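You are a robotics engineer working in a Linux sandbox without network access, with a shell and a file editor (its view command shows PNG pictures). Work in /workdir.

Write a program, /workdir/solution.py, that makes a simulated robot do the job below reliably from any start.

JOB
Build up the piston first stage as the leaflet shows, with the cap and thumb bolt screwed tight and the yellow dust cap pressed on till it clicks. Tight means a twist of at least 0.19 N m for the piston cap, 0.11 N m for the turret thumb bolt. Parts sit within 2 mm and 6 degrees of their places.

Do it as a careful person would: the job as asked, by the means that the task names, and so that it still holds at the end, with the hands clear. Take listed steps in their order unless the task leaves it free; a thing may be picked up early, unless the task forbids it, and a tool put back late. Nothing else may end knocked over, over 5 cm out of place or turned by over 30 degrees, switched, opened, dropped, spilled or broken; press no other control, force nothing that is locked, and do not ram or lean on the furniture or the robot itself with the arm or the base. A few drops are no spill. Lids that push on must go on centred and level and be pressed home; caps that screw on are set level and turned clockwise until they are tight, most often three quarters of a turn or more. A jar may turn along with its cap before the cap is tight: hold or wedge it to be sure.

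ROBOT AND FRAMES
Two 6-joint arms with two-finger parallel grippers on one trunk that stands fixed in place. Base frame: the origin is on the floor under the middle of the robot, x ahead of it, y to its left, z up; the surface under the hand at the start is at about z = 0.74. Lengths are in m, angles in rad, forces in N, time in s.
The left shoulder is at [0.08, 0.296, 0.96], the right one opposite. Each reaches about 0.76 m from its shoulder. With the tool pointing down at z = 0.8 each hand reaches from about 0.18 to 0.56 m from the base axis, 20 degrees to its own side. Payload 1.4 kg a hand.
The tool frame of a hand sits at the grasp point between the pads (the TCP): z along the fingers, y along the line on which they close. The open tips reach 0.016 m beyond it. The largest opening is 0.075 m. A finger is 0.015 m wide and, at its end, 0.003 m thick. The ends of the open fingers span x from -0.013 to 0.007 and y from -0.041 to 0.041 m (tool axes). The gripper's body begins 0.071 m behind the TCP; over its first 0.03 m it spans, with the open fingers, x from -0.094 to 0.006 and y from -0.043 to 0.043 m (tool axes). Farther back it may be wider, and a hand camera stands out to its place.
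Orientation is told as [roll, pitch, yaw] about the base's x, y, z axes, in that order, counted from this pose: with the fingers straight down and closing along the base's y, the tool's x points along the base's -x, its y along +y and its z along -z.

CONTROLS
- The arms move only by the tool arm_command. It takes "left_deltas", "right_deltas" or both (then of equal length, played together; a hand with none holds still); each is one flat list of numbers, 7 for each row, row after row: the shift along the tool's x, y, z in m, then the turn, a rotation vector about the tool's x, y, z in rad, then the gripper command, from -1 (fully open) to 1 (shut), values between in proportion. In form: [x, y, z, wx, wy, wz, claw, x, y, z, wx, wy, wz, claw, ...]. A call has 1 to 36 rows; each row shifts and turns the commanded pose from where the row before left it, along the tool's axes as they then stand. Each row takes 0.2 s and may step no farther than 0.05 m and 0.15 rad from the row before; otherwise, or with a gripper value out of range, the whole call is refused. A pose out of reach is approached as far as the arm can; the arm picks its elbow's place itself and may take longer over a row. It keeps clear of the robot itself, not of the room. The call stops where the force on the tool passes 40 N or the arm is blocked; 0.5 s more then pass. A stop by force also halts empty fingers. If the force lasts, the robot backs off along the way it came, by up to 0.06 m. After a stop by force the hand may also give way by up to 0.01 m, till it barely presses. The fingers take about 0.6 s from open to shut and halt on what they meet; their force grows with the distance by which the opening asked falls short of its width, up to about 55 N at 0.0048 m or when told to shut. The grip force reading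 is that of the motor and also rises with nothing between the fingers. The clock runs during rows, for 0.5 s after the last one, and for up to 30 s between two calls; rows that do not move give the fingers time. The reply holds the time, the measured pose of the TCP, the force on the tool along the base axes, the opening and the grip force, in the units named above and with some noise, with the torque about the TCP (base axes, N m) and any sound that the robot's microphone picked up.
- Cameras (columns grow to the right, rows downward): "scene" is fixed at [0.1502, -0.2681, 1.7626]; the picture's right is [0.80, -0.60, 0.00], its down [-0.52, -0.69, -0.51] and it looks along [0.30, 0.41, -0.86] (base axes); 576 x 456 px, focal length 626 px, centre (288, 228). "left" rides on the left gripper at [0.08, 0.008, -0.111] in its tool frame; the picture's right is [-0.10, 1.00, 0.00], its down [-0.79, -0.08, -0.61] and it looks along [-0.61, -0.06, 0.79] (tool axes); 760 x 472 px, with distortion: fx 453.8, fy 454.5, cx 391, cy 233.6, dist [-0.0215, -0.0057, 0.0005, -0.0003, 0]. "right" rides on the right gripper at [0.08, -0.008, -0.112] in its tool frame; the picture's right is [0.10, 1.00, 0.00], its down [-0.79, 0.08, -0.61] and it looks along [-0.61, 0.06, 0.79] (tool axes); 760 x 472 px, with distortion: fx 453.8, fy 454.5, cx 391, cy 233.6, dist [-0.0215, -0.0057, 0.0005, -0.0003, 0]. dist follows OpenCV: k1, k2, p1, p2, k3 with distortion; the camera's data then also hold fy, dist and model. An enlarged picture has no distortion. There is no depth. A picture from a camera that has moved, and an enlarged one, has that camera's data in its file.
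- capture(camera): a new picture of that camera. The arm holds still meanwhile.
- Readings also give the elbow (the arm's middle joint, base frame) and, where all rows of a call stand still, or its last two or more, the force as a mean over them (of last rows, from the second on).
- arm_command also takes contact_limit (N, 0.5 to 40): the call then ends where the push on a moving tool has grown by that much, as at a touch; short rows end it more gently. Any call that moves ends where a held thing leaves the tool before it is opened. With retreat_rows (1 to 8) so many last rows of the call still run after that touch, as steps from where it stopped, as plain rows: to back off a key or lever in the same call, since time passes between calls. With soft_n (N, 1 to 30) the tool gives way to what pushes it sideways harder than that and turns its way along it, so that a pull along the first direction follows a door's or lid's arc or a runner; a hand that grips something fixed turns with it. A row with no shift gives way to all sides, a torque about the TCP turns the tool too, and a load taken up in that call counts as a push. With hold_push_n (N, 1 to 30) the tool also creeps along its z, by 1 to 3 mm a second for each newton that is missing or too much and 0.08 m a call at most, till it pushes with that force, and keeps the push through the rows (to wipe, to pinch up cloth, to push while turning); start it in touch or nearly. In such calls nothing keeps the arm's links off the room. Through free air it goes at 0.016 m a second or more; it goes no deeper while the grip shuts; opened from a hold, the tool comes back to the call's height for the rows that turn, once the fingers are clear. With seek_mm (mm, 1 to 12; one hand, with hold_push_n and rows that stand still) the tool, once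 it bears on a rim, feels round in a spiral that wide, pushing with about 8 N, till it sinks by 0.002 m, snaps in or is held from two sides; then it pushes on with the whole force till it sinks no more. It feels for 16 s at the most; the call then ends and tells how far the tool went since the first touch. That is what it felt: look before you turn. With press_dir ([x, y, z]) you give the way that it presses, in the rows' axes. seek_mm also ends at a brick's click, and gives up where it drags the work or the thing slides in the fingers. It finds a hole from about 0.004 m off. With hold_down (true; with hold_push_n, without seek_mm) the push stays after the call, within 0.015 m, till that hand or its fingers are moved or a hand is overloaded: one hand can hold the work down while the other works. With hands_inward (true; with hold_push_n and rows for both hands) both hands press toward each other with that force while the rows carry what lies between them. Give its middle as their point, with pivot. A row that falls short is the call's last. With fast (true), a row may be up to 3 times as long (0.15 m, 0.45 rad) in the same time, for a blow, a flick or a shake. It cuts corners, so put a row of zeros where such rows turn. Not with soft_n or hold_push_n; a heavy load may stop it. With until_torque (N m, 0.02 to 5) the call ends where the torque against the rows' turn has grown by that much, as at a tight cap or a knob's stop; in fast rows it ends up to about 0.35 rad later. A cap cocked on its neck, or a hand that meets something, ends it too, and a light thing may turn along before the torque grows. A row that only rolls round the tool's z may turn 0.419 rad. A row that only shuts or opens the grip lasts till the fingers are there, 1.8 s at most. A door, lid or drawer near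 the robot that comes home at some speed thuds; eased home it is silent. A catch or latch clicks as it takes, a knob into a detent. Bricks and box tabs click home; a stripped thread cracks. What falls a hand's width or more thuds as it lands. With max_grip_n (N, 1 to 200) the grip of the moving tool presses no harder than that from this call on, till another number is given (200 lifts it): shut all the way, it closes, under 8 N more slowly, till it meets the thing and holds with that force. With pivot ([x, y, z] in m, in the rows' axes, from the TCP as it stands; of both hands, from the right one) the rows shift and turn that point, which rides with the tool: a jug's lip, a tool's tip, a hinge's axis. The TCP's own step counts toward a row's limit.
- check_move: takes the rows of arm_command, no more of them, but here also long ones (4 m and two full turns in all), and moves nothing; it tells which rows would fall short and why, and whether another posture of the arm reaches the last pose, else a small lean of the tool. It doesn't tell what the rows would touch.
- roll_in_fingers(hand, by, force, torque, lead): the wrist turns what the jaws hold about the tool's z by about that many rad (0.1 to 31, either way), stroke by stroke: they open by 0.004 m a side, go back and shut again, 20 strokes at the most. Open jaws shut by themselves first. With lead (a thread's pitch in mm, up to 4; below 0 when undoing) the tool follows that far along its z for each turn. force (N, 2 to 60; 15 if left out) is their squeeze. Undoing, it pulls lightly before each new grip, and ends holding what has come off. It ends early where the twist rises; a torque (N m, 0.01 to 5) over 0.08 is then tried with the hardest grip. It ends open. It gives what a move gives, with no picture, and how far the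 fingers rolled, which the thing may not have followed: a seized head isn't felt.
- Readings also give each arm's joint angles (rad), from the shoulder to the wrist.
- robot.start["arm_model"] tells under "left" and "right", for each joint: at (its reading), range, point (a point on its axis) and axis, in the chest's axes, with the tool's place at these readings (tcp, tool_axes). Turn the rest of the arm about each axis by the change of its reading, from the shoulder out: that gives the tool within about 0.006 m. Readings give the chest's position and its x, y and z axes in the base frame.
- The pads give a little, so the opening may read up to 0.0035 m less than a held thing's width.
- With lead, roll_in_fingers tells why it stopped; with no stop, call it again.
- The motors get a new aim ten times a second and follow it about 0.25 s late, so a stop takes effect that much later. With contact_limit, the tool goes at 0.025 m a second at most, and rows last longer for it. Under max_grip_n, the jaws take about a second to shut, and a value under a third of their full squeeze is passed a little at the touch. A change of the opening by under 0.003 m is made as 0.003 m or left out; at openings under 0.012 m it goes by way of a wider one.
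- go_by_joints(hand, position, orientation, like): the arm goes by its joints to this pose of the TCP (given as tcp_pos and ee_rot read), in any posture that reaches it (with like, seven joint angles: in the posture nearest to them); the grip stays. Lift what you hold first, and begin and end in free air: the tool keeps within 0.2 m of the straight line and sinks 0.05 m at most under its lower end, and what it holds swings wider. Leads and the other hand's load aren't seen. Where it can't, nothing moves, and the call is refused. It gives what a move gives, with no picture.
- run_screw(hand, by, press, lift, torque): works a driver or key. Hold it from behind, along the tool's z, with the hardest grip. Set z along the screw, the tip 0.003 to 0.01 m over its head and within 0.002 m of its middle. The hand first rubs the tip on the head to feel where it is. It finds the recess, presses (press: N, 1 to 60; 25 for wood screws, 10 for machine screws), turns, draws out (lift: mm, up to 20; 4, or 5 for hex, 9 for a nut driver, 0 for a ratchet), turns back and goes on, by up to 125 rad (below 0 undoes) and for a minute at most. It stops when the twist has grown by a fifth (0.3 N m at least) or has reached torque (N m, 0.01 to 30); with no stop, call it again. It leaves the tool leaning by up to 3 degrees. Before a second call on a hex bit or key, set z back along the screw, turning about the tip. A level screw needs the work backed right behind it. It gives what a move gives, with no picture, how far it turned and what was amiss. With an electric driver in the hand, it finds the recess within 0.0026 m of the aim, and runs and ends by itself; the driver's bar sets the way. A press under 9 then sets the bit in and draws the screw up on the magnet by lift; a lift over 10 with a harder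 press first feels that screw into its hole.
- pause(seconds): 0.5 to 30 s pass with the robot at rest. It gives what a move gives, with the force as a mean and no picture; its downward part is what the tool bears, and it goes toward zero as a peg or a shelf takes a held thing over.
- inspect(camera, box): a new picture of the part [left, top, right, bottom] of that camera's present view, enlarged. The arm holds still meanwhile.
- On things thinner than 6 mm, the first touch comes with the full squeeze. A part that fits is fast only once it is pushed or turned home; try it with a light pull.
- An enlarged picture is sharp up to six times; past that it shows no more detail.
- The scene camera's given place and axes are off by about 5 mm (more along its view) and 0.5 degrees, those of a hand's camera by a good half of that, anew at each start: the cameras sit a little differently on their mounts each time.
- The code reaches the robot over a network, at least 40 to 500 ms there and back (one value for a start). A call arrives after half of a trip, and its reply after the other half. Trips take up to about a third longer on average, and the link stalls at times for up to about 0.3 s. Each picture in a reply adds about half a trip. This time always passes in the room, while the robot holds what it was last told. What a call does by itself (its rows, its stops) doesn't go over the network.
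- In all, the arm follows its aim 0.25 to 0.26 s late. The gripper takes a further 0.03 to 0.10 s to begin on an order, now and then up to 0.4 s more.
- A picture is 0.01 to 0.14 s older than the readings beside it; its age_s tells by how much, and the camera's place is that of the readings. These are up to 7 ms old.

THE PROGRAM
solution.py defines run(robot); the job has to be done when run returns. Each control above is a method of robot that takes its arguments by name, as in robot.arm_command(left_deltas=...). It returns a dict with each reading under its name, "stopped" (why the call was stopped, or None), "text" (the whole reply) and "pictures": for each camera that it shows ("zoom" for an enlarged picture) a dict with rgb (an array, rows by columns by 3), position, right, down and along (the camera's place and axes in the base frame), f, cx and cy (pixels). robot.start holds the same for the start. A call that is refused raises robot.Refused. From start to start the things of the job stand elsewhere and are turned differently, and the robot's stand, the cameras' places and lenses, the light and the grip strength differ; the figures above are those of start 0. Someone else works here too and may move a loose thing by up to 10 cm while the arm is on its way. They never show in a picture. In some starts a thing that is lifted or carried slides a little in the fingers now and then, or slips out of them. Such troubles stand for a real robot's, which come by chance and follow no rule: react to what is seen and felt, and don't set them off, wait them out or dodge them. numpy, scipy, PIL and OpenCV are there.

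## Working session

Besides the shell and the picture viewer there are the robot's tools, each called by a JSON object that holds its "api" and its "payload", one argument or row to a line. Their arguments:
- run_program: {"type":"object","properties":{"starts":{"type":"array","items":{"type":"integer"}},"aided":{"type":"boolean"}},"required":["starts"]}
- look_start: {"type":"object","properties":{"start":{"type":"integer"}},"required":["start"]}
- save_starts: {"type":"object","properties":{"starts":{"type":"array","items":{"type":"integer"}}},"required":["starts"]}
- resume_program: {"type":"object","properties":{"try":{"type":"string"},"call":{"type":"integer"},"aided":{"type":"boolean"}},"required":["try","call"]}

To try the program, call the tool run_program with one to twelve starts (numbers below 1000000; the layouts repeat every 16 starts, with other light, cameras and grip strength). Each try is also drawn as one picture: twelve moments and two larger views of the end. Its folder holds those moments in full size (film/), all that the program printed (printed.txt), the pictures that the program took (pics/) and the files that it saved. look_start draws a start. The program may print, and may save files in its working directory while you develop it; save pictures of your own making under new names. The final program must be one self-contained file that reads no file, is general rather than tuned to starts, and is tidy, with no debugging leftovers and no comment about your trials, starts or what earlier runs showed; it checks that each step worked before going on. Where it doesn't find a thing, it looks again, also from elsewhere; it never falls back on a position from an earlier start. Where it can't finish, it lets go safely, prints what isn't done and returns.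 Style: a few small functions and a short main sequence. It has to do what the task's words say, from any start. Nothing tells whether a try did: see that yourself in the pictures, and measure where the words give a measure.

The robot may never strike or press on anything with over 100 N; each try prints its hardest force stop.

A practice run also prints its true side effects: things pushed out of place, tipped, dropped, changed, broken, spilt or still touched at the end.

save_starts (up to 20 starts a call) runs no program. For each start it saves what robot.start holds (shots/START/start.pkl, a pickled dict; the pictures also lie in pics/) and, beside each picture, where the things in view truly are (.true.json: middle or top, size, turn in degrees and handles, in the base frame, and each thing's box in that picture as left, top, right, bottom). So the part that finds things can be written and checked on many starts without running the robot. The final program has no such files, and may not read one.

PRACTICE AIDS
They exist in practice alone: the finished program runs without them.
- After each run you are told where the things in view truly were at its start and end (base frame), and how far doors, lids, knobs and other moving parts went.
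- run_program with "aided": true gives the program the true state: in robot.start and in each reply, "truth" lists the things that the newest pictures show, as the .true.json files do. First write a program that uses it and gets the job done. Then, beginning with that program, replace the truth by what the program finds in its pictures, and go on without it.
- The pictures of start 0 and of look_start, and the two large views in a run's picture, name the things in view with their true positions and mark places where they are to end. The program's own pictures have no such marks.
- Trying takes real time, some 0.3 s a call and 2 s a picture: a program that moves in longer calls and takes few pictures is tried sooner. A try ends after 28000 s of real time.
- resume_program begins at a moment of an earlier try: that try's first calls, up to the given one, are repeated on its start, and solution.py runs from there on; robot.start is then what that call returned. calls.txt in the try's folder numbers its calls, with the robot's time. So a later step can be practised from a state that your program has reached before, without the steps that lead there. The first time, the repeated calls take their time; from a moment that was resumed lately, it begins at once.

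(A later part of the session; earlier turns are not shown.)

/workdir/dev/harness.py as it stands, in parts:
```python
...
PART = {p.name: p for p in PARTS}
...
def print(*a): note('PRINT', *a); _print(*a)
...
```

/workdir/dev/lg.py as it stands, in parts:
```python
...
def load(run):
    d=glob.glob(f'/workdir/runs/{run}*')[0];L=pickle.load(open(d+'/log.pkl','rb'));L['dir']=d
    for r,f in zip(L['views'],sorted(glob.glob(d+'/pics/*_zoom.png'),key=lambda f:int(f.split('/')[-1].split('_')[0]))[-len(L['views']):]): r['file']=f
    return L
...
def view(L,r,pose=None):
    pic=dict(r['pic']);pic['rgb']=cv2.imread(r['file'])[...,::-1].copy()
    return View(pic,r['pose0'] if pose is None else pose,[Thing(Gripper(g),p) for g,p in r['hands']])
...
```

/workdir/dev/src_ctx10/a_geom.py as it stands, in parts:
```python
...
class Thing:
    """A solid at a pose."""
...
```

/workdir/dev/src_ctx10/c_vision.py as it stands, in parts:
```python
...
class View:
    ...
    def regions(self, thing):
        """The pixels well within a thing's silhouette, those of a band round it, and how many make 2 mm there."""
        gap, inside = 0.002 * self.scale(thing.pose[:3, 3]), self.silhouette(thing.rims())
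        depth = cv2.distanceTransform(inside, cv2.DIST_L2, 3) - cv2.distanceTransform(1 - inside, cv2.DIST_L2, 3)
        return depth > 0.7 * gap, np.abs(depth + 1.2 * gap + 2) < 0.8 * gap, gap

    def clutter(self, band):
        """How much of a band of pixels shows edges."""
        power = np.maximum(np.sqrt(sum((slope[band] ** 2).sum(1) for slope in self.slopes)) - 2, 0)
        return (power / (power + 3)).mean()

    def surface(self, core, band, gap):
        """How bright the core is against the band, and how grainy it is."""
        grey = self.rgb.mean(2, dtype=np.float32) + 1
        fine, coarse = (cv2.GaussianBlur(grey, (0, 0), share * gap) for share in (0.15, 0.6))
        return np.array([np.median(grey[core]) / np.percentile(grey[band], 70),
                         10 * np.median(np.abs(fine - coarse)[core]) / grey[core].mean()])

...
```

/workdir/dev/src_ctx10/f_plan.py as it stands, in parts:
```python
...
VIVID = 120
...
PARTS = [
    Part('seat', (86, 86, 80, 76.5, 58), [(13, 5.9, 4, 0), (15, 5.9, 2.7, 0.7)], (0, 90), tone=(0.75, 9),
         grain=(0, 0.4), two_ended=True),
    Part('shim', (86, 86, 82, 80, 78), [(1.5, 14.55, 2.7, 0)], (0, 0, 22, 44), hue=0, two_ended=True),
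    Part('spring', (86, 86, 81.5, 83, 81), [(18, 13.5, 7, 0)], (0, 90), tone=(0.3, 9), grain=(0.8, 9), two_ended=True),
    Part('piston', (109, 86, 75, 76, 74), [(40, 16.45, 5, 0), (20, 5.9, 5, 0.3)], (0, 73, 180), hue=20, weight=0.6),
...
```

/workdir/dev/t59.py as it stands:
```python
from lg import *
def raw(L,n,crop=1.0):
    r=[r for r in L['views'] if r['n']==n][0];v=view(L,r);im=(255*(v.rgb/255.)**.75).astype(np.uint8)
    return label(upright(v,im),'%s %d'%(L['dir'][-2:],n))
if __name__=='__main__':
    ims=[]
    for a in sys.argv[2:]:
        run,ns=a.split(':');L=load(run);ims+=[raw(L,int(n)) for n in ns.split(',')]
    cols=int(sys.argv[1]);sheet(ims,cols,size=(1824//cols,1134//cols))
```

```bash
cd /workdir; cat dev/src/i_fasten.py dev/src/j_main.py
```

```text
# ---------------------------------------------------------------- screwing and pressing

def sight(cell, arm, point):
    """Corrects an arm's errors by its own view of the stack."""
    view = cell.look(arm, point, 0.15)
    if register(view, cell.stack, [], 0.008, 0.015) > 0.3:
        arm.learn(view.pose, point)


def stands_proud(cell, arm, part):
    """Looks anew at the last part of the stack. Gives how far it stands above its home."""
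    look_from(cell, arm, part.at(part.free)[:3, 3], 0.28, 0, 0.45)
    cell.stack.pop()
    check_place(cell, arm, part)
    return part.level(cell.stack[-1].pose) - part.home if cell.is_placed(part) else np.inf


def best_stroke(cell, arm, part):
    """The cost, the hand's first pose and the angle of the best clockwise stroke on the part at its place."""
    grasps = np.array([shift(0.005 * grasp[:3, 2] * [1, 1, 0]) @ grasp for grasp in part.grasps])
    poses, costs = holds(cell, arm, part, grasps, part.at(part.home + 0.001), 0.05 * Z)
    options = []
    for count in range(3, 13):
        total = costs[(np.arange(24)[:, None] - np.arange(count)) % 24].max(1) + 6 / count + 1 + grasps[:, 2, 2]
        options.append((total.min(), poses[np.unravel_index(total.argmin(), total.shape)], (count - 1) * 15 * DEG))
    return min(options, key=lambda option: option[0])


def arc(arm, start, angles):
    """The joint angles that turn a hand clockwise about the body's axis, bearing down a little."""
    return arm.joints(np.array([shift(-min(angle / 0.3, 1) * MM * Z) @ turn(-angle * Z) @ start for angle in angles]))


def take_hold(arm, part, start, squeeze):
    """Opens the fingers, turns the hand back to where its strokes start and shuts them on the part."""
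    arm.grip(part.gap - 0.005)
    turned = -rotvec(arm.pose() @ inv(start))[2]
    arm.follow(arc(arm, start, [*np.linspace(turned, 0, 2 + int(abs(turned) / 0.135))[1:], 0]))
    arm.grip(0, squeeze)
    if arm.gap < 2 * part.solid.radius - 0.0045:
        raise Trouble(f'the fingers missed the {part.name}')


def turn_home(arm, part, start, stroke, level):
    """Runs the part down in light strokes, then turns on bit by bit. Gives whether it got well beyond tight."""
    turns, tight = part.thread
    left = 2 * np.pi * min(turns, (level - part.home) / MM) - 1.2
    while left > -7.5:
        running = left > 0.15 and arm.twist < 0.16
        angle = min(left, stroke) if running else stroke
        take_hold(arm, part, start, 22 if running else 200)
        if running:
            arm.follow(arc(arm, start, np.linspace(0, angle, 2 + int(angle / 0.135))[1:]))
        else:
            for step in np.arange(0.07, angle, 0.07):
                arm.follow(arc(arm, start, [step]))
                if arm.twist > tight + 0.14:
                    return True
        left -= angle
    return False


def screw(cell, part):
    """Screws the part down. Gives whether it then is tight and is seen to be home."""
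    _, start, stroke, arm = min(((*best_stroke(cell, arm, part), arm) for arm in cell.arms), key=lambda way: way[0])
    pose, tight = cell.stack[-1].pose, False
    park(cell, cell.other(arm))
    arm.grip(part.gap)
    travel(cell, arm, shift(0.05 * Z) @ start)
    sight(cell, arm, pose[:3, 3])
    with suppress(Trouble):
        arm.settle(shift(0.04 * Z) @ start, -Z, 0.003)
        arm.slide(start)
        sight(cell, arm, pose[:3, 3])
        arm.settle(start, -Z, 0.0015)
        tight = turn_home(arm, part, start, stroke, part.level(pose))
    let_go(arm, part, Z)
    if stands_proud(cell, arm, part) > 0.0012 or not tight:
        return False
    cell.stack[-1].pose = part.at(part.home)
    return True


def pinch_pose(cell, gap):
    """The arm and the pose in which its fingers span the dust cap's end and the back of the inlet's wheel."""
    grasps = [frame(np.c_[-side * Y, side * Z, -X], (0.025, side * 0.0015, 0.023 + gap / 2)) for side in (1, -1)]
    poses = np.array([INLET @ turn(angle * DEG * Z) @ grasp for angle in range(-90, 91, 5) for grasp in grasps])
    crowding = np.exp(-cell.room(poses, Gripper(gap).probes()).min(0) / 0.001)
    costs = np.array([strain(arm, poses) + strain(arm, poses @ shift(-0.04 * Z)) + crowding for arm in cell.arms])
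    arm, best = np.unravel_index(costs.argmin(), costs.shape)
    return cell.arms[arm], poses[best]


def press(cell, part):
    """Squeezes the dust cap onto the inlet with one hand. Gives whether it has clicked home."""
    gap, point = 0.045, part.at(0.02)[:3, 3]
    arm, goal = pinch_pose(cell, gap)
    way = goal[:3, 2]
    park(cell, cell.other(arm))
    arm.grip(gap)
    travel(cell, arm, shift(-0.04 * way) @ goal)
    sight(cell, arm, point)
    for _ in range(4):
        arm.settle(shift(-0.011 * way) @ goal, way, 0.0006)
        sight(cell, arm, point)
        if abs((goal - arm.pose())[:3, 3] @ part.out) < 0.0007:
            break
    arm.creep((goal - arm.pose())[:3, 3] @ way * way, 0.002)
    clicked = 'snap' in arm.grip(0, 200)['text'] or 0.03 < arm.gap < 0.0337
    arm.grip(gap)
    arm.slide(shift(-0.04 * way) @ arm.pose())
    return stands_proud(cell, arm, part) < 0.002 and clicked


# ---------------------------------------------------------------- the job

def find(cell, part):
    """Looks for a part on the board, then in its place, then at any tilt and among the things taken for others."""
    survey(cell, [part])
    if not cell.knows(part):
        check_place(cell, cell.arms[0], part)
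    if not cell.knows(part):
        cell.elusive.add(part)
        cell.loose.clear()
        survey(cell, [other for other in PARTS if not cell.is_placed(other)])
    if not cell.knows(part):
        raise Lost(f'the {part.name} is nowhere to be seen')


def carry(cell, part, shunned, direct):
    """Takes a loose part to its place, or to a rest on the way there."""
    transfer = plan(cell, part, shunned, direct)
    alike = part.grasps[:, :3, 2] @ part.grasps[transfer.grasp, :3, 2] > 0.93
    shunned[cell.arms.index(transfer.arm), alike] += 0.2
    pick(cell, part, transfer)
    if transfer.target is None:
        insert(cell, transfer.arm, part)
        check_place(cell, cell.other(transfer.arm), part)
    else:
        set_down(cell, transfer.arm, part, transfer.target)


def advance(cell, part, shunned, direct=True):
    """Takes the next step with a part. Gives whether it is then in its place and made fast."""
    for arm in cell.arms:
        if arm.part:
            put_away(cell, arm)
    if not cell.knows(part):
        find(cell, part)
    if part in cell.loose:
        carry(cell, part, shunned, direct)
    if not cell.is_placed(part):
        return False
    return screw(cell, part) if part.thread else part is not DUST or press(cell, part)


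def secure(cell, part, shunned):
    """Takes a step to get a lying part away from the board's edge. Gives whether it can no longer roll off."""
    thing = cell.loose.get(part)
    if thing and (abs(thing.pose[2, 2]) > 0.9 or inland(apply(thing.pose, part.middle)) > 0.033):
        return True
    return advance(cell, part, shunned, direct=False)


def withdraw(cell, arm):
    """Puts down what a hand may still hold and takes it out of the way."""
    if arm.part:
        put_away(cell, arm)
    park(cell, arm)
    return True


def persist(tries, step, *arguments):
    """Repeats a step till it gives True. Gives whether it did."""
    for _ in range(tries):
        try:
            if step(*arguments):
                return True
        except Trouble as trouble:
            print(f'trying again: {trouble}')
    return False


def run(robot):
    cell, left = Cell(robot), list(PARTS)
    shunned = {part: np.zeros((2, len(part.grasps))) for part in PARTS}
    try:
        set_up(cell)
        survey(cell, PARTS)
        with suppress(Lost):
            persist(6, secure, cell, CAP, shunned[CAP].copy())
        while left and persist(14, advance, cell, left[0], shunned[left[0]]):
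            left.pop(0)
    except (Trouble, Lost) as trouble:
        print(trouble)
    for arm in cell.arms:
        persist(3, withdraw, cell, arm)
    print(f'not done: {", ".join(part.name for part in left)}' if left else 'all parts are mounted')
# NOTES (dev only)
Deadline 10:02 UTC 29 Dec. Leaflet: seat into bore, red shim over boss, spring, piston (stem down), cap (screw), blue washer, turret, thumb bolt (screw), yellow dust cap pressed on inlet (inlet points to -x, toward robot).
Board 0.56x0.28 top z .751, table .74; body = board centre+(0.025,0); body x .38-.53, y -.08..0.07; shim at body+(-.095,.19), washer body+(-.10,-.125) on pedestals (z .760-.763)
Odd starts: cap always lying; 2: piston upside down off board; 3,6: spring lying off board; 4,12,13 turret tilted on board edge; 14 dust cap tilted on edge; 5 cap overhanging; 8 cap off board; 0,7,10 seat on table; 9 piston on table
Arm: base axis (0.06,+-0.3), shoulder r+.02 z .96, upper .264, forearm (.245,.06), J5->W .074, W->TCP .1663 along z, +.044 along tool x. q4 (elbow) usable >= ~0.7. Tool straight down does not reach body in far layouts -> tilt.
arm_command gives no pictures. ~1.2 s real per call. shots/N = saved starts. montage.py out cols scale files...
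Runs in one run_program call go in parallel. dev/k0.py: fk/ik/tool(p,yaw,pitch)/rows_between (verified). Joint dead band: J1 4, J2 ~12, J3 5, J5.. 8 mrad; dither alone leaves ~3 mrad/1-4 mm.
Start 10: left hand stayed 115 mm above command while next to the right hand (cause not shown; maybe self-collision avoidance + command reset).
```

```bash
cd /workdir; cat dev/v1.py dev/lg.py dev/lib.py dev/harness.py dev/e9.py; ls runs | tr '\n' ' ' | tail -c 1500; df -h . | tail -1
```

```text
from lg import *
ims=[]
for a in sys.argv[2:]:
    run,ns=a.split(':');L=load(run)
    for n in ns.split(','):
        ims+=[shown(L,r) for r in L['views'] if r['n']==int(n)]
cols=int(sys.argv[1]);sheet(ims,cols,size=(1824//cols,1134//cols))
import sys;sys.path.insert(0,'/workdir/dev')
from lib import *
def load(run):
    d=glob.glob(f'/workdir/runs/{run}*')[0];L=pickle.load(open(d+'/log.pkl','rb'));L['dir']=d
    for r,f in zip(L['views'],sorted(glob.glob(d+'/pics/*_zoom.png'),key=lambda f:int(f.split('/')[-1].split('_')[0]))[-len(L['views']):]): r['file']=f
    return L
def solid(n):
    if isinstance(n,tuple): return Gripper(n[1])
    return PLATE.solid if n=='plate' else SHAPES.get(n)
def things(lst): return [Thing(solid(n),p) for n,p in lst if solid(n) is not None]
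def view(L,r,pose=None):
    pic=dict(r['pic']);pic['rgb']=cv2.imread(r['file'])[...,::-1].copy()
    return View(pic,r['pose0'] if pose is None else pose,[Thing(Gripper(g),p) for g,p in r['hands']])
def shown(L,r,scale=1):
    """picture with the last fit of each group drawn"""
    v=view(L,r);im=(255*(v.rgb/255.)**.75).astype(np.uint8);last={}
    for f in r['fits']: last[str(f['things'][0][0])]=f
    txt='%d %s'%(r['n'],r['eye'])
    for k,f in last.items():
        v.pose=f['cam'];g=things(f['things']);hs=v.hands
        if 'hand' in k: v.hands=[]
        if not g: continue
        rows=v.outline(g,things(f['others']));v.hands=hs;txt+=' %s:%.2f'%(k[:7],f['score'])
        if len(rows)<2: continue
        uv,n=v.normals(rows[:,:3],rows[:,3:6]);_,ok=v.nearest_edges(uv,n,1.2)
        for (a,b),o in zip(uv,ok): cv2.circle(im,(int(a*16),int(b*16)),18,(0,255,0) if o>.25 else (255,0,255),-1,cv2.LINE_AA,4)
    return label(upright(v,im),txt)
def show(L,ns=None,cols=3,size=(608,378)):
    sheet([shown(L,r) for r in L['views'] if ns is None or r['n'] in ns],cols,size=size)
if __name__=='__main__':
    L=load(sys.argv[1]);a,b=int(sys.argv[2]),int(sys.argv[3]);cols=int(sys.argv[4]) if len(sys.argv)>4 else 3
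    show(L,range(a,b+1),cols,(1824//cols,1134//cols))
# dev helper: loads the source pieces into this namespace
import os;os.environ["OMP_NUM_THREADS"]=os.environ["OPENBLAS_NUM_THREADS"]="1"
import glob,pickle,sys,os,time,json
for _f in sorted(glob.glob('/workdir/dev/src/[a-y]_*.py')): exec(compile(open(_f).read(),_f,'exec'))
np.set_printoptions(precision=2,suppress=True,linewidth=200)
exec(open('/workdir/dev/draw.py').read())
NAMES = {'valve seat': 'seat', 'spring shim': 'shim', 'main spring': 'spring', 'piston': 'piston', 'swivel washer': 'washer', 'port turret': 'turret', 'piston cap': 'cap', 'turret thumb bolt': 'bolt', 'inlet dust cap': 'dust', 'first stage body': 'body'}
cv2.setNumThreads(1)


# ================================================================ dev harness
import pickle, time, traceback, os
cv2.setNumThreads(1)
np.set_printoptions(precision=2, suppress=True, linewidth=200)
LOG = dict(calls=[], views=[], notes=[])
class Spy:
    def __init__(self, robot):
        self.robot, self.start, self.Refused, self.n, self.last = robot, robot.start, robot.Refused, 0, robot.start
        self.t = 0; self.truth = {t['name']: t for t in robot.start.get('truth', [])}
        LOG['truth0'] = dict(self.truth); LOG['lens'] = {k: {a: b for a, b in p.items() if a != 'rgb'} for k, p in robot.start['pictures'].items()}
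    def __getattr__(self, name):
        def call(**kw):
            t = time.time(); r = getattr(self.robot, name)(**kw); self.n += 1; self.last = r; self.t = r.get('time_s', self.t)
            for x in r.get('truth', []) or []: self.truth[x['name']] = x
            LOG['calls'].append(dict(n=self.n, name=name, kw=kw, real=time.time() - t, reply={k: v for k, v in r.items() if k != 'pictures'}))
            return r
        return call
SPY = None
def note(*a):
    s = '[%d %.0fs] ' % (SPY.n, SPY.t) + ' '.join(('%.2f' % x if isinstance(x, float) else str(x)) for x in a)
    LOG['notes'].append(s); open('log.txt', 'a').write(s + '\n')
_look = Cell.look
def _spy_look(self, eye, point, span):
    v = _look(self, eye, point, span)
    v.rec = dict(n=SPY.n, eye=eye.name, pose0=v.pose.copy(), hands=[(h.solid.gap, h.pose) for h in v.hands], q=getattr(eye, 'q', None), aim=getattr(eye, 'aim', None),
                 point=np.array(point), span=span, pic={k: x for k, x in SPY.last['pictures']['zoom'].items() if k != 'rgb'}, fits=[], mount=eye.mount, base=self.arms[0].base)
    LOG['views'].append(v.rec); return v
Cell.look = _spy_look
def _name(solid):
    for k, s in SHAPES.items():
        if s is solid: return k
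    if solid is PLATE.solid: return 'plate'
    return ('hand', solid.gap) if isinstance(solid, Gripper) else '?'
_fit = fit
def fit(width, *sights, **k):
    ms, scs = _fit(width, *sights, **k)
    for s, m, sc in zip(sights, ms, scs):
        if hasattr(s.view, 'rec'):
            s.view.rec['fits'].append(dict(cam=s.view.pose.copy(), things=[(_name(t.solid), m @ t.pose) for t in s.things], others=[(_name(t.solid), t.pose) for t in s.others], score=sc))
    return ms, scs
_real_run = globals().get('run')
def run(robot):
    global SPY
    SPY = Spy(robot); t = time.time()
    try:
        (globals().get('experiment') or _real_run)(SPY)
    except Exception:
        note(traceback.format_exc()); print('EXC', traceback.format_exc()[-100:])
    finally:
        note('real', time.time() - t, 'cpu', time.process_time())
        pickle.dump(LOG, open('log.pkl', 'wb'))

NAMES = {'valve seat': 'seat', 'spring shim': 'shim', 'main spring': 'spring', 'piston': 'piston', 'swivel washer': 'washer', 'port turret': 'turret', 'piston cap': 'cap', 'turret thumb bolt': 'bolt', 'inlet dust cap': 'dust', 'first stage body': 'body'}
PART = {p.name: p for p in PARTS}
def true_B():
    B = np.array(SPY.truth['first stage job board']['centre']) + [.025, 0, 0]; B[2] = .751; return B
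def true_pose(name):
    t = [v for k, v in SPY.truth.items() if NAMES.get(k) == name][0]
    return frame(rot(t['yaw'] * DEG * Z) @ rot(t.get('tilt', 0) * DEG * Y), np.array(t['centre']) - true_B()) @ shift(-PART[name].middle)
def tell(name):
    for k, t in SPY.truth.items():
        if NAMES.get(k) == name: note('TRUE', name, (np.array(t['centre']) - true_B()) * 1000, 'tilt', t.get('tilt'), 'yaw', t['yaw'], 'z', np.array(t.get('foot_top_z', 0)) * 1000 - 751)
def checkpoint(cell, tag):
    st = dict(n=SPY.n, truth=SPY.truth, trunk=[t.pose for t in cell.trunk], stack=[(_name(t.solid), t.pose) for t in cell.stack], loose={p.name: t.pose for p, t in cell.loose.items()},
              lens={e.name: e.lens for e in (cell.scene, *cell.arms)}, scene=cell.scene.mount,
              arms=[{k: (v if k != 'load' or v is None else (_name(v.solid), v.pose)) for k, v in a.__dict__.items() if k not in ('robot', 'lens', 'part')} for a in cell.arms])
    pickle.dump(st, open(f'ck_{tag}.pkl', 'wb')); note('CHECKPOINT', tag)
def restore(robot, path):
    st = pickle.load(open(path, 'rb')); robot.truth.update(st['truth']); robot.n = st['n']
    robot.start = dict(robot.start); robot.start['pictures'] = st['lens']
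    rd = Arm.read; Arm.read = lambda s, r: setattr(s, 'q', MIDDLE); cell = Cell(robot); Arm.read = rd
    for t, p in zip(cell.trunk, st['trunk']): t.pose = p
    cell.stack = list(BODY) + [Thing(SHAPES[n], p) for n, p in st['stack'][3:]]; cell.loose = {PART[n]: Thing(SHAPES[n], p) for n, p in st['loose'].items()}
    cell.scene.mount = st['scene']
    for a, d in zip(cell.arms, st['arms']):
        a.__dict__.update(d)
        if a.load: a.part = PART[a.load[0]]; a.load = Thing(SHAPES[a.load[0]], a.load[1])
    return cell
def traced(name, fmt):
    f = globals()[name]
    def g(*a, **k):
        r = f(*a, **k); note(name, *fmt(r, *a)); return r
    globals()[name] = g
def _off(part, pose):
    o = inv(part.axis) @ pose; return 'xyz', o[:3, 3] * 1000, 'tilt', o[:2, 2] / DEG
def _lean(g): return np.arctan2(-g[0, 2], -g[2, 2]) / DEG
def _true(part):
    try: p = true_pose(part.name); return apply(p, part.middle) * 1000
    except Exception: return np.zeros(3)
_fit_held = fit_held; HELD = []
def fit_held(*a):
    r = _fit_held(*a); HELD.append(r[0]); return r
def _w(r, cell, arm, part, *a):
    sc = np.array(HELD); HELD.clear()
    return (*_off(part, r), 'load', arm.load.pose[:3, 3] * 1000, '%.0f' % _lean(inv(arm.load.pose)), 'sc', sc, 'err', np.round(apply(r, part.middle) * 1000 - _true(part), 1) if SPY.truth else '')
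traced('watch', _w)
_recognise = recognise
def recognise(view, part, poses, others, *more):
    r = _recognise(view, part, poses, others, *more)
    if hasattr(view, 'rec'): view.rec['fits'] = [f for f in view.rec['fits'] if f.get('final') or f['things'][0][0] not in PART] + [dict(cam=view.pose.copy(), things=[(part.name, r[1])], others=[(_name(t.solid), t.pose) for t in others], score=r[0], final=True)]
    view.rec['loose'] = [(_name(t.solid), t.pose) for t in others]
    m = apply(r[1], part.middle) * 1000
    note('  recognise', part.name, r[0], np.round(m), r[1][:3, 2], 'err', np.round(m - _true(part), 1) if SPY.truth else '')
    return r
traced('plan', lambda r, cell, part, *a: (part.name, r.arm.name, 'lean %.0f' % _lean(part.grasps[r.grasp]), 'w %.0f' % (1000 * part.widths[r.grasp]), 'cost', r.cost, None if r.target is None else (r.target[:3, 3] * 1000, r.target[:3, 2])))
traced('pick', lambda r, cell, part, tr: ('gap', tr.arm.gap * 1000, 'of', part.widths[tr.grasp] * 1000))
traced('seen_at_place', lambda r, cell, arm, part: (part.name, arm.name, r * 1000, 'sc', LOG['views'][-1]['fits'][-1]['score'], 'true', _true(part) - 1000 * part.solid.height / 2 * part.out))
_surface = View.surface
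def _sf(self, *a):
    self.last_surface = r = _surface(self, *a); LOG['surface'] = r; return r
View.surface = _sf
traced('bore_is_filled', lambda r, *a: (r, LOG['surface']))
traced('stands_proud', lambda r, cell, arm, part: (part.name, r * 1000, 'yaws', _yaw('body')))
traced('screw', lambda r, cell, part: (part.name, r))
def _yaw(name):
    return [t.get('yaw') for n, t in SPY.truth.items() if NAMES.get(n) == name]
_take_hold = take_hold; TW = []
def take_hold(arm, part, start, squeeze):
    _flush(arm)
    try: _take_hold(arm, part, start, squeeze)
    finally: TW.extend([SPY.n, 'hold %d gap %.1f off %s' % (squeeze, arm.gap * 1000, np.round((arm.pose() - start)[:3, 3] * 1000, 1))])
def _flush(arm):
    if TW:
        note('  ' + TW[1], 'twists', [c['reply'][arm.name + '_wrist_torque'][2] for c in LOG['calls'] if c['n'] >= TW[0] and 'left_tcp_pos' in c['reply']], 'F', SPY.last.get(arm.name + '_wrist_force')); TW.clear()
_turn_home = turn_home
def turn_home(arm, part, start, stroke, level):
    note('turn_home', part.name, arm.name, 'lean %.0f stroke %.0f level %.1f' % (np.arccos(-start[2, 2]) / DEG, stroke / DEG, level * 1000))
    try: return _turn_home(arm, part, start, stroke, level)
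    except Trouble as e: note('TROUBLE', e); raise
    finally: _flush(arm)
traced('sight', lambda r, cell, arm, p: (LOG['views'][-1]['fits'][-1]['score'], (LOG['views'][-1]['fits'][-1]['cam'] - LOG['views'][-1]['pose0'])[:3, 3] * 1000, 'yaws', _yaw('body'), _yaw('cap'), _yaw('bolt')))
traced('survey', lambda r, cell, parts: ('missing', [p.name for p in parts if p not in cell.loose]))
traced('set_down', lambda r, cell, arm, part, t: (part.name,))
traced('put_away', lambda r, cell, arm: (arm.name,))
traced('press', lambda r, cell, part: (r, [(c['reply'].get('left_grip_width'), c['reply'].get('right_grip_width'), 'snap' in c['reply']['text']) for c in LOG['calls'] if c['kw'].get('max_grip_n') == 200][-1:]))
_look_over = look_over
def look_over(cell, arm, middle, hunches):
    note('station', arm.name, middle, [p.name for p in hunches]); n = len(LOG['views']); known = [(_name(t.solid), t.pose) for t in cell.loose.values()]
    _look_over(cell, arm, middle, hunches); LOG['views'][n].update(station=True, known=known, stack=[(_name(t.solid), t.pose) for t in cell.stack])
_print = print
def print(*a): note('PRINT', *a); _print(*a)
_settle, _creep, _order = Arm.settle, Arm.creep, Arm.order
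def _s(self, goal, way, within):
    n = SPY.n
    try: _settle(self, goal, way, within)
    finally: note('  settle', SPY.n - n, (self.pose() - goal)[:3, 3] * 1000, 'sag', np.round(self.sag * 1000))
def _c(self, motion, *a):
    p = self.pose(); r = _creep(self, motion, *a); note('  creep', motion * 1000, 'went', (self.pose() - p)[:3, 3] * 1000); return r
def _o(self, control, **k):
    r = _order(self, control, **k); x = [l for l in r['text'].split('\n') if not l.startswith(('left', 'right', 'chest', 'time_s', 'truth', 'stops so'))]
    if x: note('  !', *x)
    return r
Arm.settle, Arm.creep, Arm.order = _s, _c, _o
_advance = advance
def advance(*a, **k):
    if SPY.t > 1650: raise Lost('harness time cap')
    pickle.dump(LOG, open('log.pkl', 'wb'))
    r = _advance(*a, **k)
    if r: checkpoint(a[0], a[1].name)
    return r
_set_up = set_up
def set_up(cell):
    _set_up(cell)
    if SPY.truth: LOG['B'] = true_B(); note('origin err', (inv(cell.arms[0].base)[:3, 3] - true_B()) * 1000)
_survey = survey
def survey(cell, parts):
    _survey(cell, parts)
    if len(parts) == 9: LOG['survey_truth'] = dict(SPY.truth); checkpoint(cell, 'setup')
002_start2 003_start2 004_start2 005_start10 005_start2 005_start3 006_start0 006_start18 006_start2 006_start5 007_start2 007_start5 008_start0 008_start1 008_start10 008_start2 008_start3 008_start4 008_start5 008_start6 009_start2 010_start0 010_start10 010_start14 010_start3 010_start4 011_start0 011_start5 012_start7 013_start0 014_start3 014_start7 015_start0 015_start1 015_start2 015_start3 015_start5 015_start6 015_start7 016_start16 016_start17 016_start18 016_start19 016_start20 016_start21 016_start22 016_start24 016_start25 016_start26 016_start28 016_start30 017_start32 017_start33 017_start35 017_start36 017_start37 017_start38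 017_start39 017_start40 017_start42 017_start43 017_start45 017_start47 018_start0 018_start1 019_start2 019_start3 020_start48 020_start49 020_start50 020_start51 020_start52 020_start53 020_start54 020_start55 020_start56 020_start58 020_start60 020_start62 021_start64 021_start65 021_start66 021_start67 021_start68 021_start69 021_start70 021_start72 021_start74 021_start76 021_start77 021_start78 022_start80 022_start81 022_start82 022_start83 022_start84 022_start85 022_start87 022_start89 022_start91 022_start93 022_start94 022_start95 023_start100 023_start101 023_start102 023_start104 023_start105 023_start106 023_start108 023_start110 023_start96 023_start97 023_start98 023_start99 /dev/vda        252G   10G   72G  13% /
```

```bash
cd /workdir; cat > dev/t66.py <<'E'
from lg import *
L=load('023_start102');PART={p.name:p for p in PARTS}
for n in (364,753,799):
    r=[r for r in L['views'] if r['n']==n][0];v=view(L,r)
    print(n,[ (f['things'][0][0],round(f['score'],2)) for f in r['fits']])
    f=r['fits'][-1];part=PART[f['things'][0][0]];v.pose=f['cam']
    t=Thing(part.solid,f['things'][0][1])
    core,band,gap=v.regions(t)
    hsv=cv2.cvtColor(v.rgb[core][None],cv2.COLOR_RGB2HSV)[0];hb=cv2.cvtColor(v.rgb[band][None],cv2.COLOR_RGB2HSV)[0]
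    print(' vivid share',(hsv[:,1]>VIVID).mean(),'hsv pct',np.percentile(hsv,[10,50,90],axis=0).tolist(),'band',np.percentile(hb,[10,50,90],axis=0).tolist(),'clutter',v.clutter(band),'surf',v.surface(core,band,gap))
E
python3 dev/t66.py; grep -n "recognise turret\|PRINT" runs/023_start102/log.txt | cut -c1-150 | sed -n 1,60p
```

```text
364 [('cap', np.float64(-0.49))]
 vivid share 0.5021350049968202 hsv pct [[102.0, 107.0, 103.0], [103.0, 121.0, 152.0], [104.0, 142.0, 187.0]] band [[101.0, 129.0, 97.0], [102.0, 131.0, 207.0], [102.0, 137.0, 243.0]] clutter 0.14020658 surf [0.65 0.22]
753 [('turret', np.float64(0.28))]
 vivid share 0.2582547777262659 hsv pct [[101.0, 90.0, 86.0], [103.0, 108.0, 219.0], [103.0, 154.0, 238.0]] band [[100.0, 84.0, 130.0], [102.0, 128.0, 201.0], [103.0, 138.0, 233.0]] clutter 0.13055122 surf [1.03 0.2 ]
799 [('turret', np.float64(0.28))]
 vivid share 0.26144260723699975 hsv pct [[101.0, 91.0, 80.0], [103.0, 108.0, 204.0], [103.0, 155.0, 222.0]] band [[100.0, 85.0, 122.10000000000014], [102.0, 128.5, 189.0], [103.0, 139.0, 219.0]] clutter 0.12653166 surf [1.02 0.19]
5:[31 46s]   recognise turret 0.02 [ 68. 194.  15.] [ 1.    0.03 -0.  ] err [-15.2 318.    3.7]
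9:[32 46s]   recognise turret 0.31 [-60. 233.   4.] [ 0. -0.  1.] err [-142.9  356.6   -6.5]
17:[35 46s]   recognise turret -0.06 [117. 165.  16.] [-0.2  -0.35  0.92] err [ 34.5 288.6   4.8]
21:[36 46s]   recognise turret -0.30 [138. 212.   7.] [-0.71 -0.7  -0.  ] err [ 54.7 335.7  -4.4]
35:[44 76s]   recognise turret 0.03 [ 124. -197.   21.] [ 0.19 -0.98 -0.  ] err [ 41.  -73.4  10. ]
39:[45 76s]   recognise turret -0.31 [130. -78.  -3.] [-0. -0.  1.] err [ 46.6  45.7 -13.9]
53:[54 96s]   recognise turret -0.01 [124. 206.  19.] [-0.47 -0.88 -0.  ] err [ 40.9 330.1   8.5]
58:[55 96s]   recognise turret 0.23 [-64. 232.  11.] [-0. -0.  1.] err [-147.3  356.4   -0.2]
62:[56 96s]   recognise turret -0.03 [-194.  238.    3.] [0.42 0.03 0.91] err [-276.8  361.8   -8.2]
65:[57 96s]   recognise turret -0.05 [ 86. 198.  16.] [-0.29 -0.96 -0.01] err [  2.6 321.9   4.8]
71:[62 122s]   recognise turret 0.08 [ 124. -192.    3.] [ 0.46 -0.1   0.88] err [ 41.3 -67.7  -8.5]
76:[66 134s]   recognise turret -0.02 [ 69. 194.  15.] [-0.99  0.13 -0.  ] err [-13.9 317.7   3.9]
83:[73 146s]   recognise turret -0.02 [ 67. 198.  19.] [-1.   -0.02  0.03] err [-16.1 322.1   7.6]
86:[74 146s]   recognise turret -0.05 [ 67. 198.  19.] [-1.   -0.05 -0.01] err [-16.2 321.9   7.6]
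89:[75 146s]   recognise turret 0.04 [122. 160.  15.] [-0.42 -0.01  0.91] err [ 39.3 283.8   3.8]
97:[83 170s]   recognise turret -0.06 [ 69. 198.  15.] [-1.   -0.05  0.  ] err [-13.5 322.3   4.1]
109:[100 199s]   recognise turret 0.44 [  80. -123.   11.] [0. 0. 1.] err [-2.6  1.  -0.2]
165:[188 343s] PRINT trying again: forced drop
207:[271 449s] PRINT trying again: the right arm fell short
209:[274 453s] PRINT trying again: the right arm fell short
211:[277 457s] PRINT trying again: the right arm fell short
213:[280 461s] PRINT trying again: the right arm fell short
257:[364 602s] PRINT trying again: the cap is not where it was
301:[433 759s] PRINT trying again: stopped in row 4 (left hand): the held thing left the tool; the commanded pose is now the measured one
339:[494 901s] PRINT trying again: the cap is not where it was
419:[690 1286s] PRINT trying again: forced drop
456:[753 1376s]   recognise turret 0.28 [  89. -113.   15.] [ 0.68  0.74 -0.  ] err [ 6.2 11.   4.3]
457:[753 1376s] PRINT trying again: the turret lies at another angle
459:[756 1382s]   recognise turret 0.11 [  86. -113.   18.] [ 0.64  0.75 -0.13] err [ 2.6 11.   6.9]
460:[756 1382s] PRINT trying again: the turret is not where it was
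462:[759 1387s]   recognise turret -0.01 [120. 160.  18.] [-0.4  -0.12  0.91] err [ 37.2 284.3   7.2]
465:[764 1394s]   recognise turret -0.02 [131. 201.  19.] [-0.42 -0.91  0.  ] err [ 48.  325.4   8.2]
466:[765 1394s]   recognise turret 0.02 [118. 156.  20.] [0.   0.43 0.9 ] err [ 35.5 280.4   9.2]
468:[768 1398s]   recognise turret -0.01 [ 125. -202.   23.] [ 0.26 -0.96 -0.  ] err [ 41.9 -78.2  12. ]
469:[769 1398s]   recognise turret 0.09 [-271. -173.    6.] [-0.82 -0.57  0.01] err [-354.3  -49.1   -5.2]
474:[778 1414s]   recognise turret -0.11 [ 118. -154.   15.] [ 0.11 -0.41  0.91] err [ 35.2 -29.9   4.4]
475:[779 1414s]   recognise turret -0.35 [  79. -120.   10.] [0. 0. 1.] err [-4.4  3.6 -1.5]
478:[784 1422s]   recognise turret -0.85 [ 140. -106.   17.] [-0.12  0.99 -0.  ] err [56.6 18.1  5.8]
482:[793 1436s]   recognise turret 0.48 [  80. -124.   11.] [0. 0. 1.] err [-3.4  0.3  0.4]
483:[794 1436s]   recognise turret 0.53 [  79. -123.   12.] [0.01 0.01 1.  ] err [-3.5  0.6  0.6]
486:[799 1449s]   recognise turret 0.28 [  88. -109.   16.] [0.66 0.75 0.01] err [ 5.  14.6  4.7]
487:[799 1449s] PRINT trying again: the turret lies at another angle
489:[802 1455s]   recognise turret 0.13 [  90. -111.   16.] [ 0.7   0.71 -0.01] err [ 6.8 13.5  5.1]
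490:[802 1455s] PRINT trying again: the turret is not where it was
492:[805 1460s]   recognise turret -0.01 [120. 160.  18.] [-0.4  -0.11  0.91] err [ 37.2 284.1   7.1]
495:[810 1467s]   recognise turret -0.02 [131. 201.  19.] [-0.43 -0.91 -0.  ] err [ 48.4 325.2   8.3]
496:[811 1467s]   recognise turret 0.01 [119. 157.  20.] [-0.01  0.42  0.91] err [ 36.  281.1   8.6]
498:[814 1472s]   recognise turret -0.01 [ 130. -197.   17.] [ 0.26 -0.96  0.  ] err [ 47.2 -73.1   5.7]
503:[823 1487s]   recognise turret -0.82 [  92. -154.   13.] [ 0.43 -0.03  0.9 ] err [  8.8 -29.9   2.3]
506:[828 1496s]   recognise turret -0.93 [137. -39.  17.] [0.27 0.31 0.91] err [54.2 85.   6.4]
510:[837 1509s]   recognise turret 0.49 [  80. -124.   12.] [0. 0. 1.] err [-2.7 -0.1  1.4]
511:[838 1509s]   recognise turret -0.24 [139.  33.  21.] [ 0.77 -0.63  0.  ] err [ 56.2 156.7   9.7]
512:[839 1509s]   recognise turret 0.54 [  80. -124.   12.] [0.   0.01 1.  ] err [-2.9  0.   1.4]
514:[844 1523s]   recognise turret -0.34 [141.  18.  16.] [-0.47  0.88  0.02] err [ 57.7 142.    4.6]
515:[845 1523s]   recognise turret 0.05 [126. 150.  16.] [ 0.14 -0.4   0.91] err [ 42.9 273.6   4.8]
517:[850 1536s]   recognise turret 0.27 [-255.   90.   10.] [-0.56  0.83 -0.  ] err [-338.3  214.1   -0.7]
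519:[855 1548s]   recognise turret 0.31 [-303.  -59.    9.] [ 0.63  0.78 -0.  ] err [-385.8   65.2   -2.1]
522:[858 1554s] PRINT trying again: the right arm fell short
524:[861 1558s] PRINT trying again: the right arm fell short
526:[864 1563s] PRINT trying again: the right arm fell short
```

```bash
cd /workdir; python3 dev/t59.py 2 023_start102:364,753,799,850
```

```text
(no output)
```

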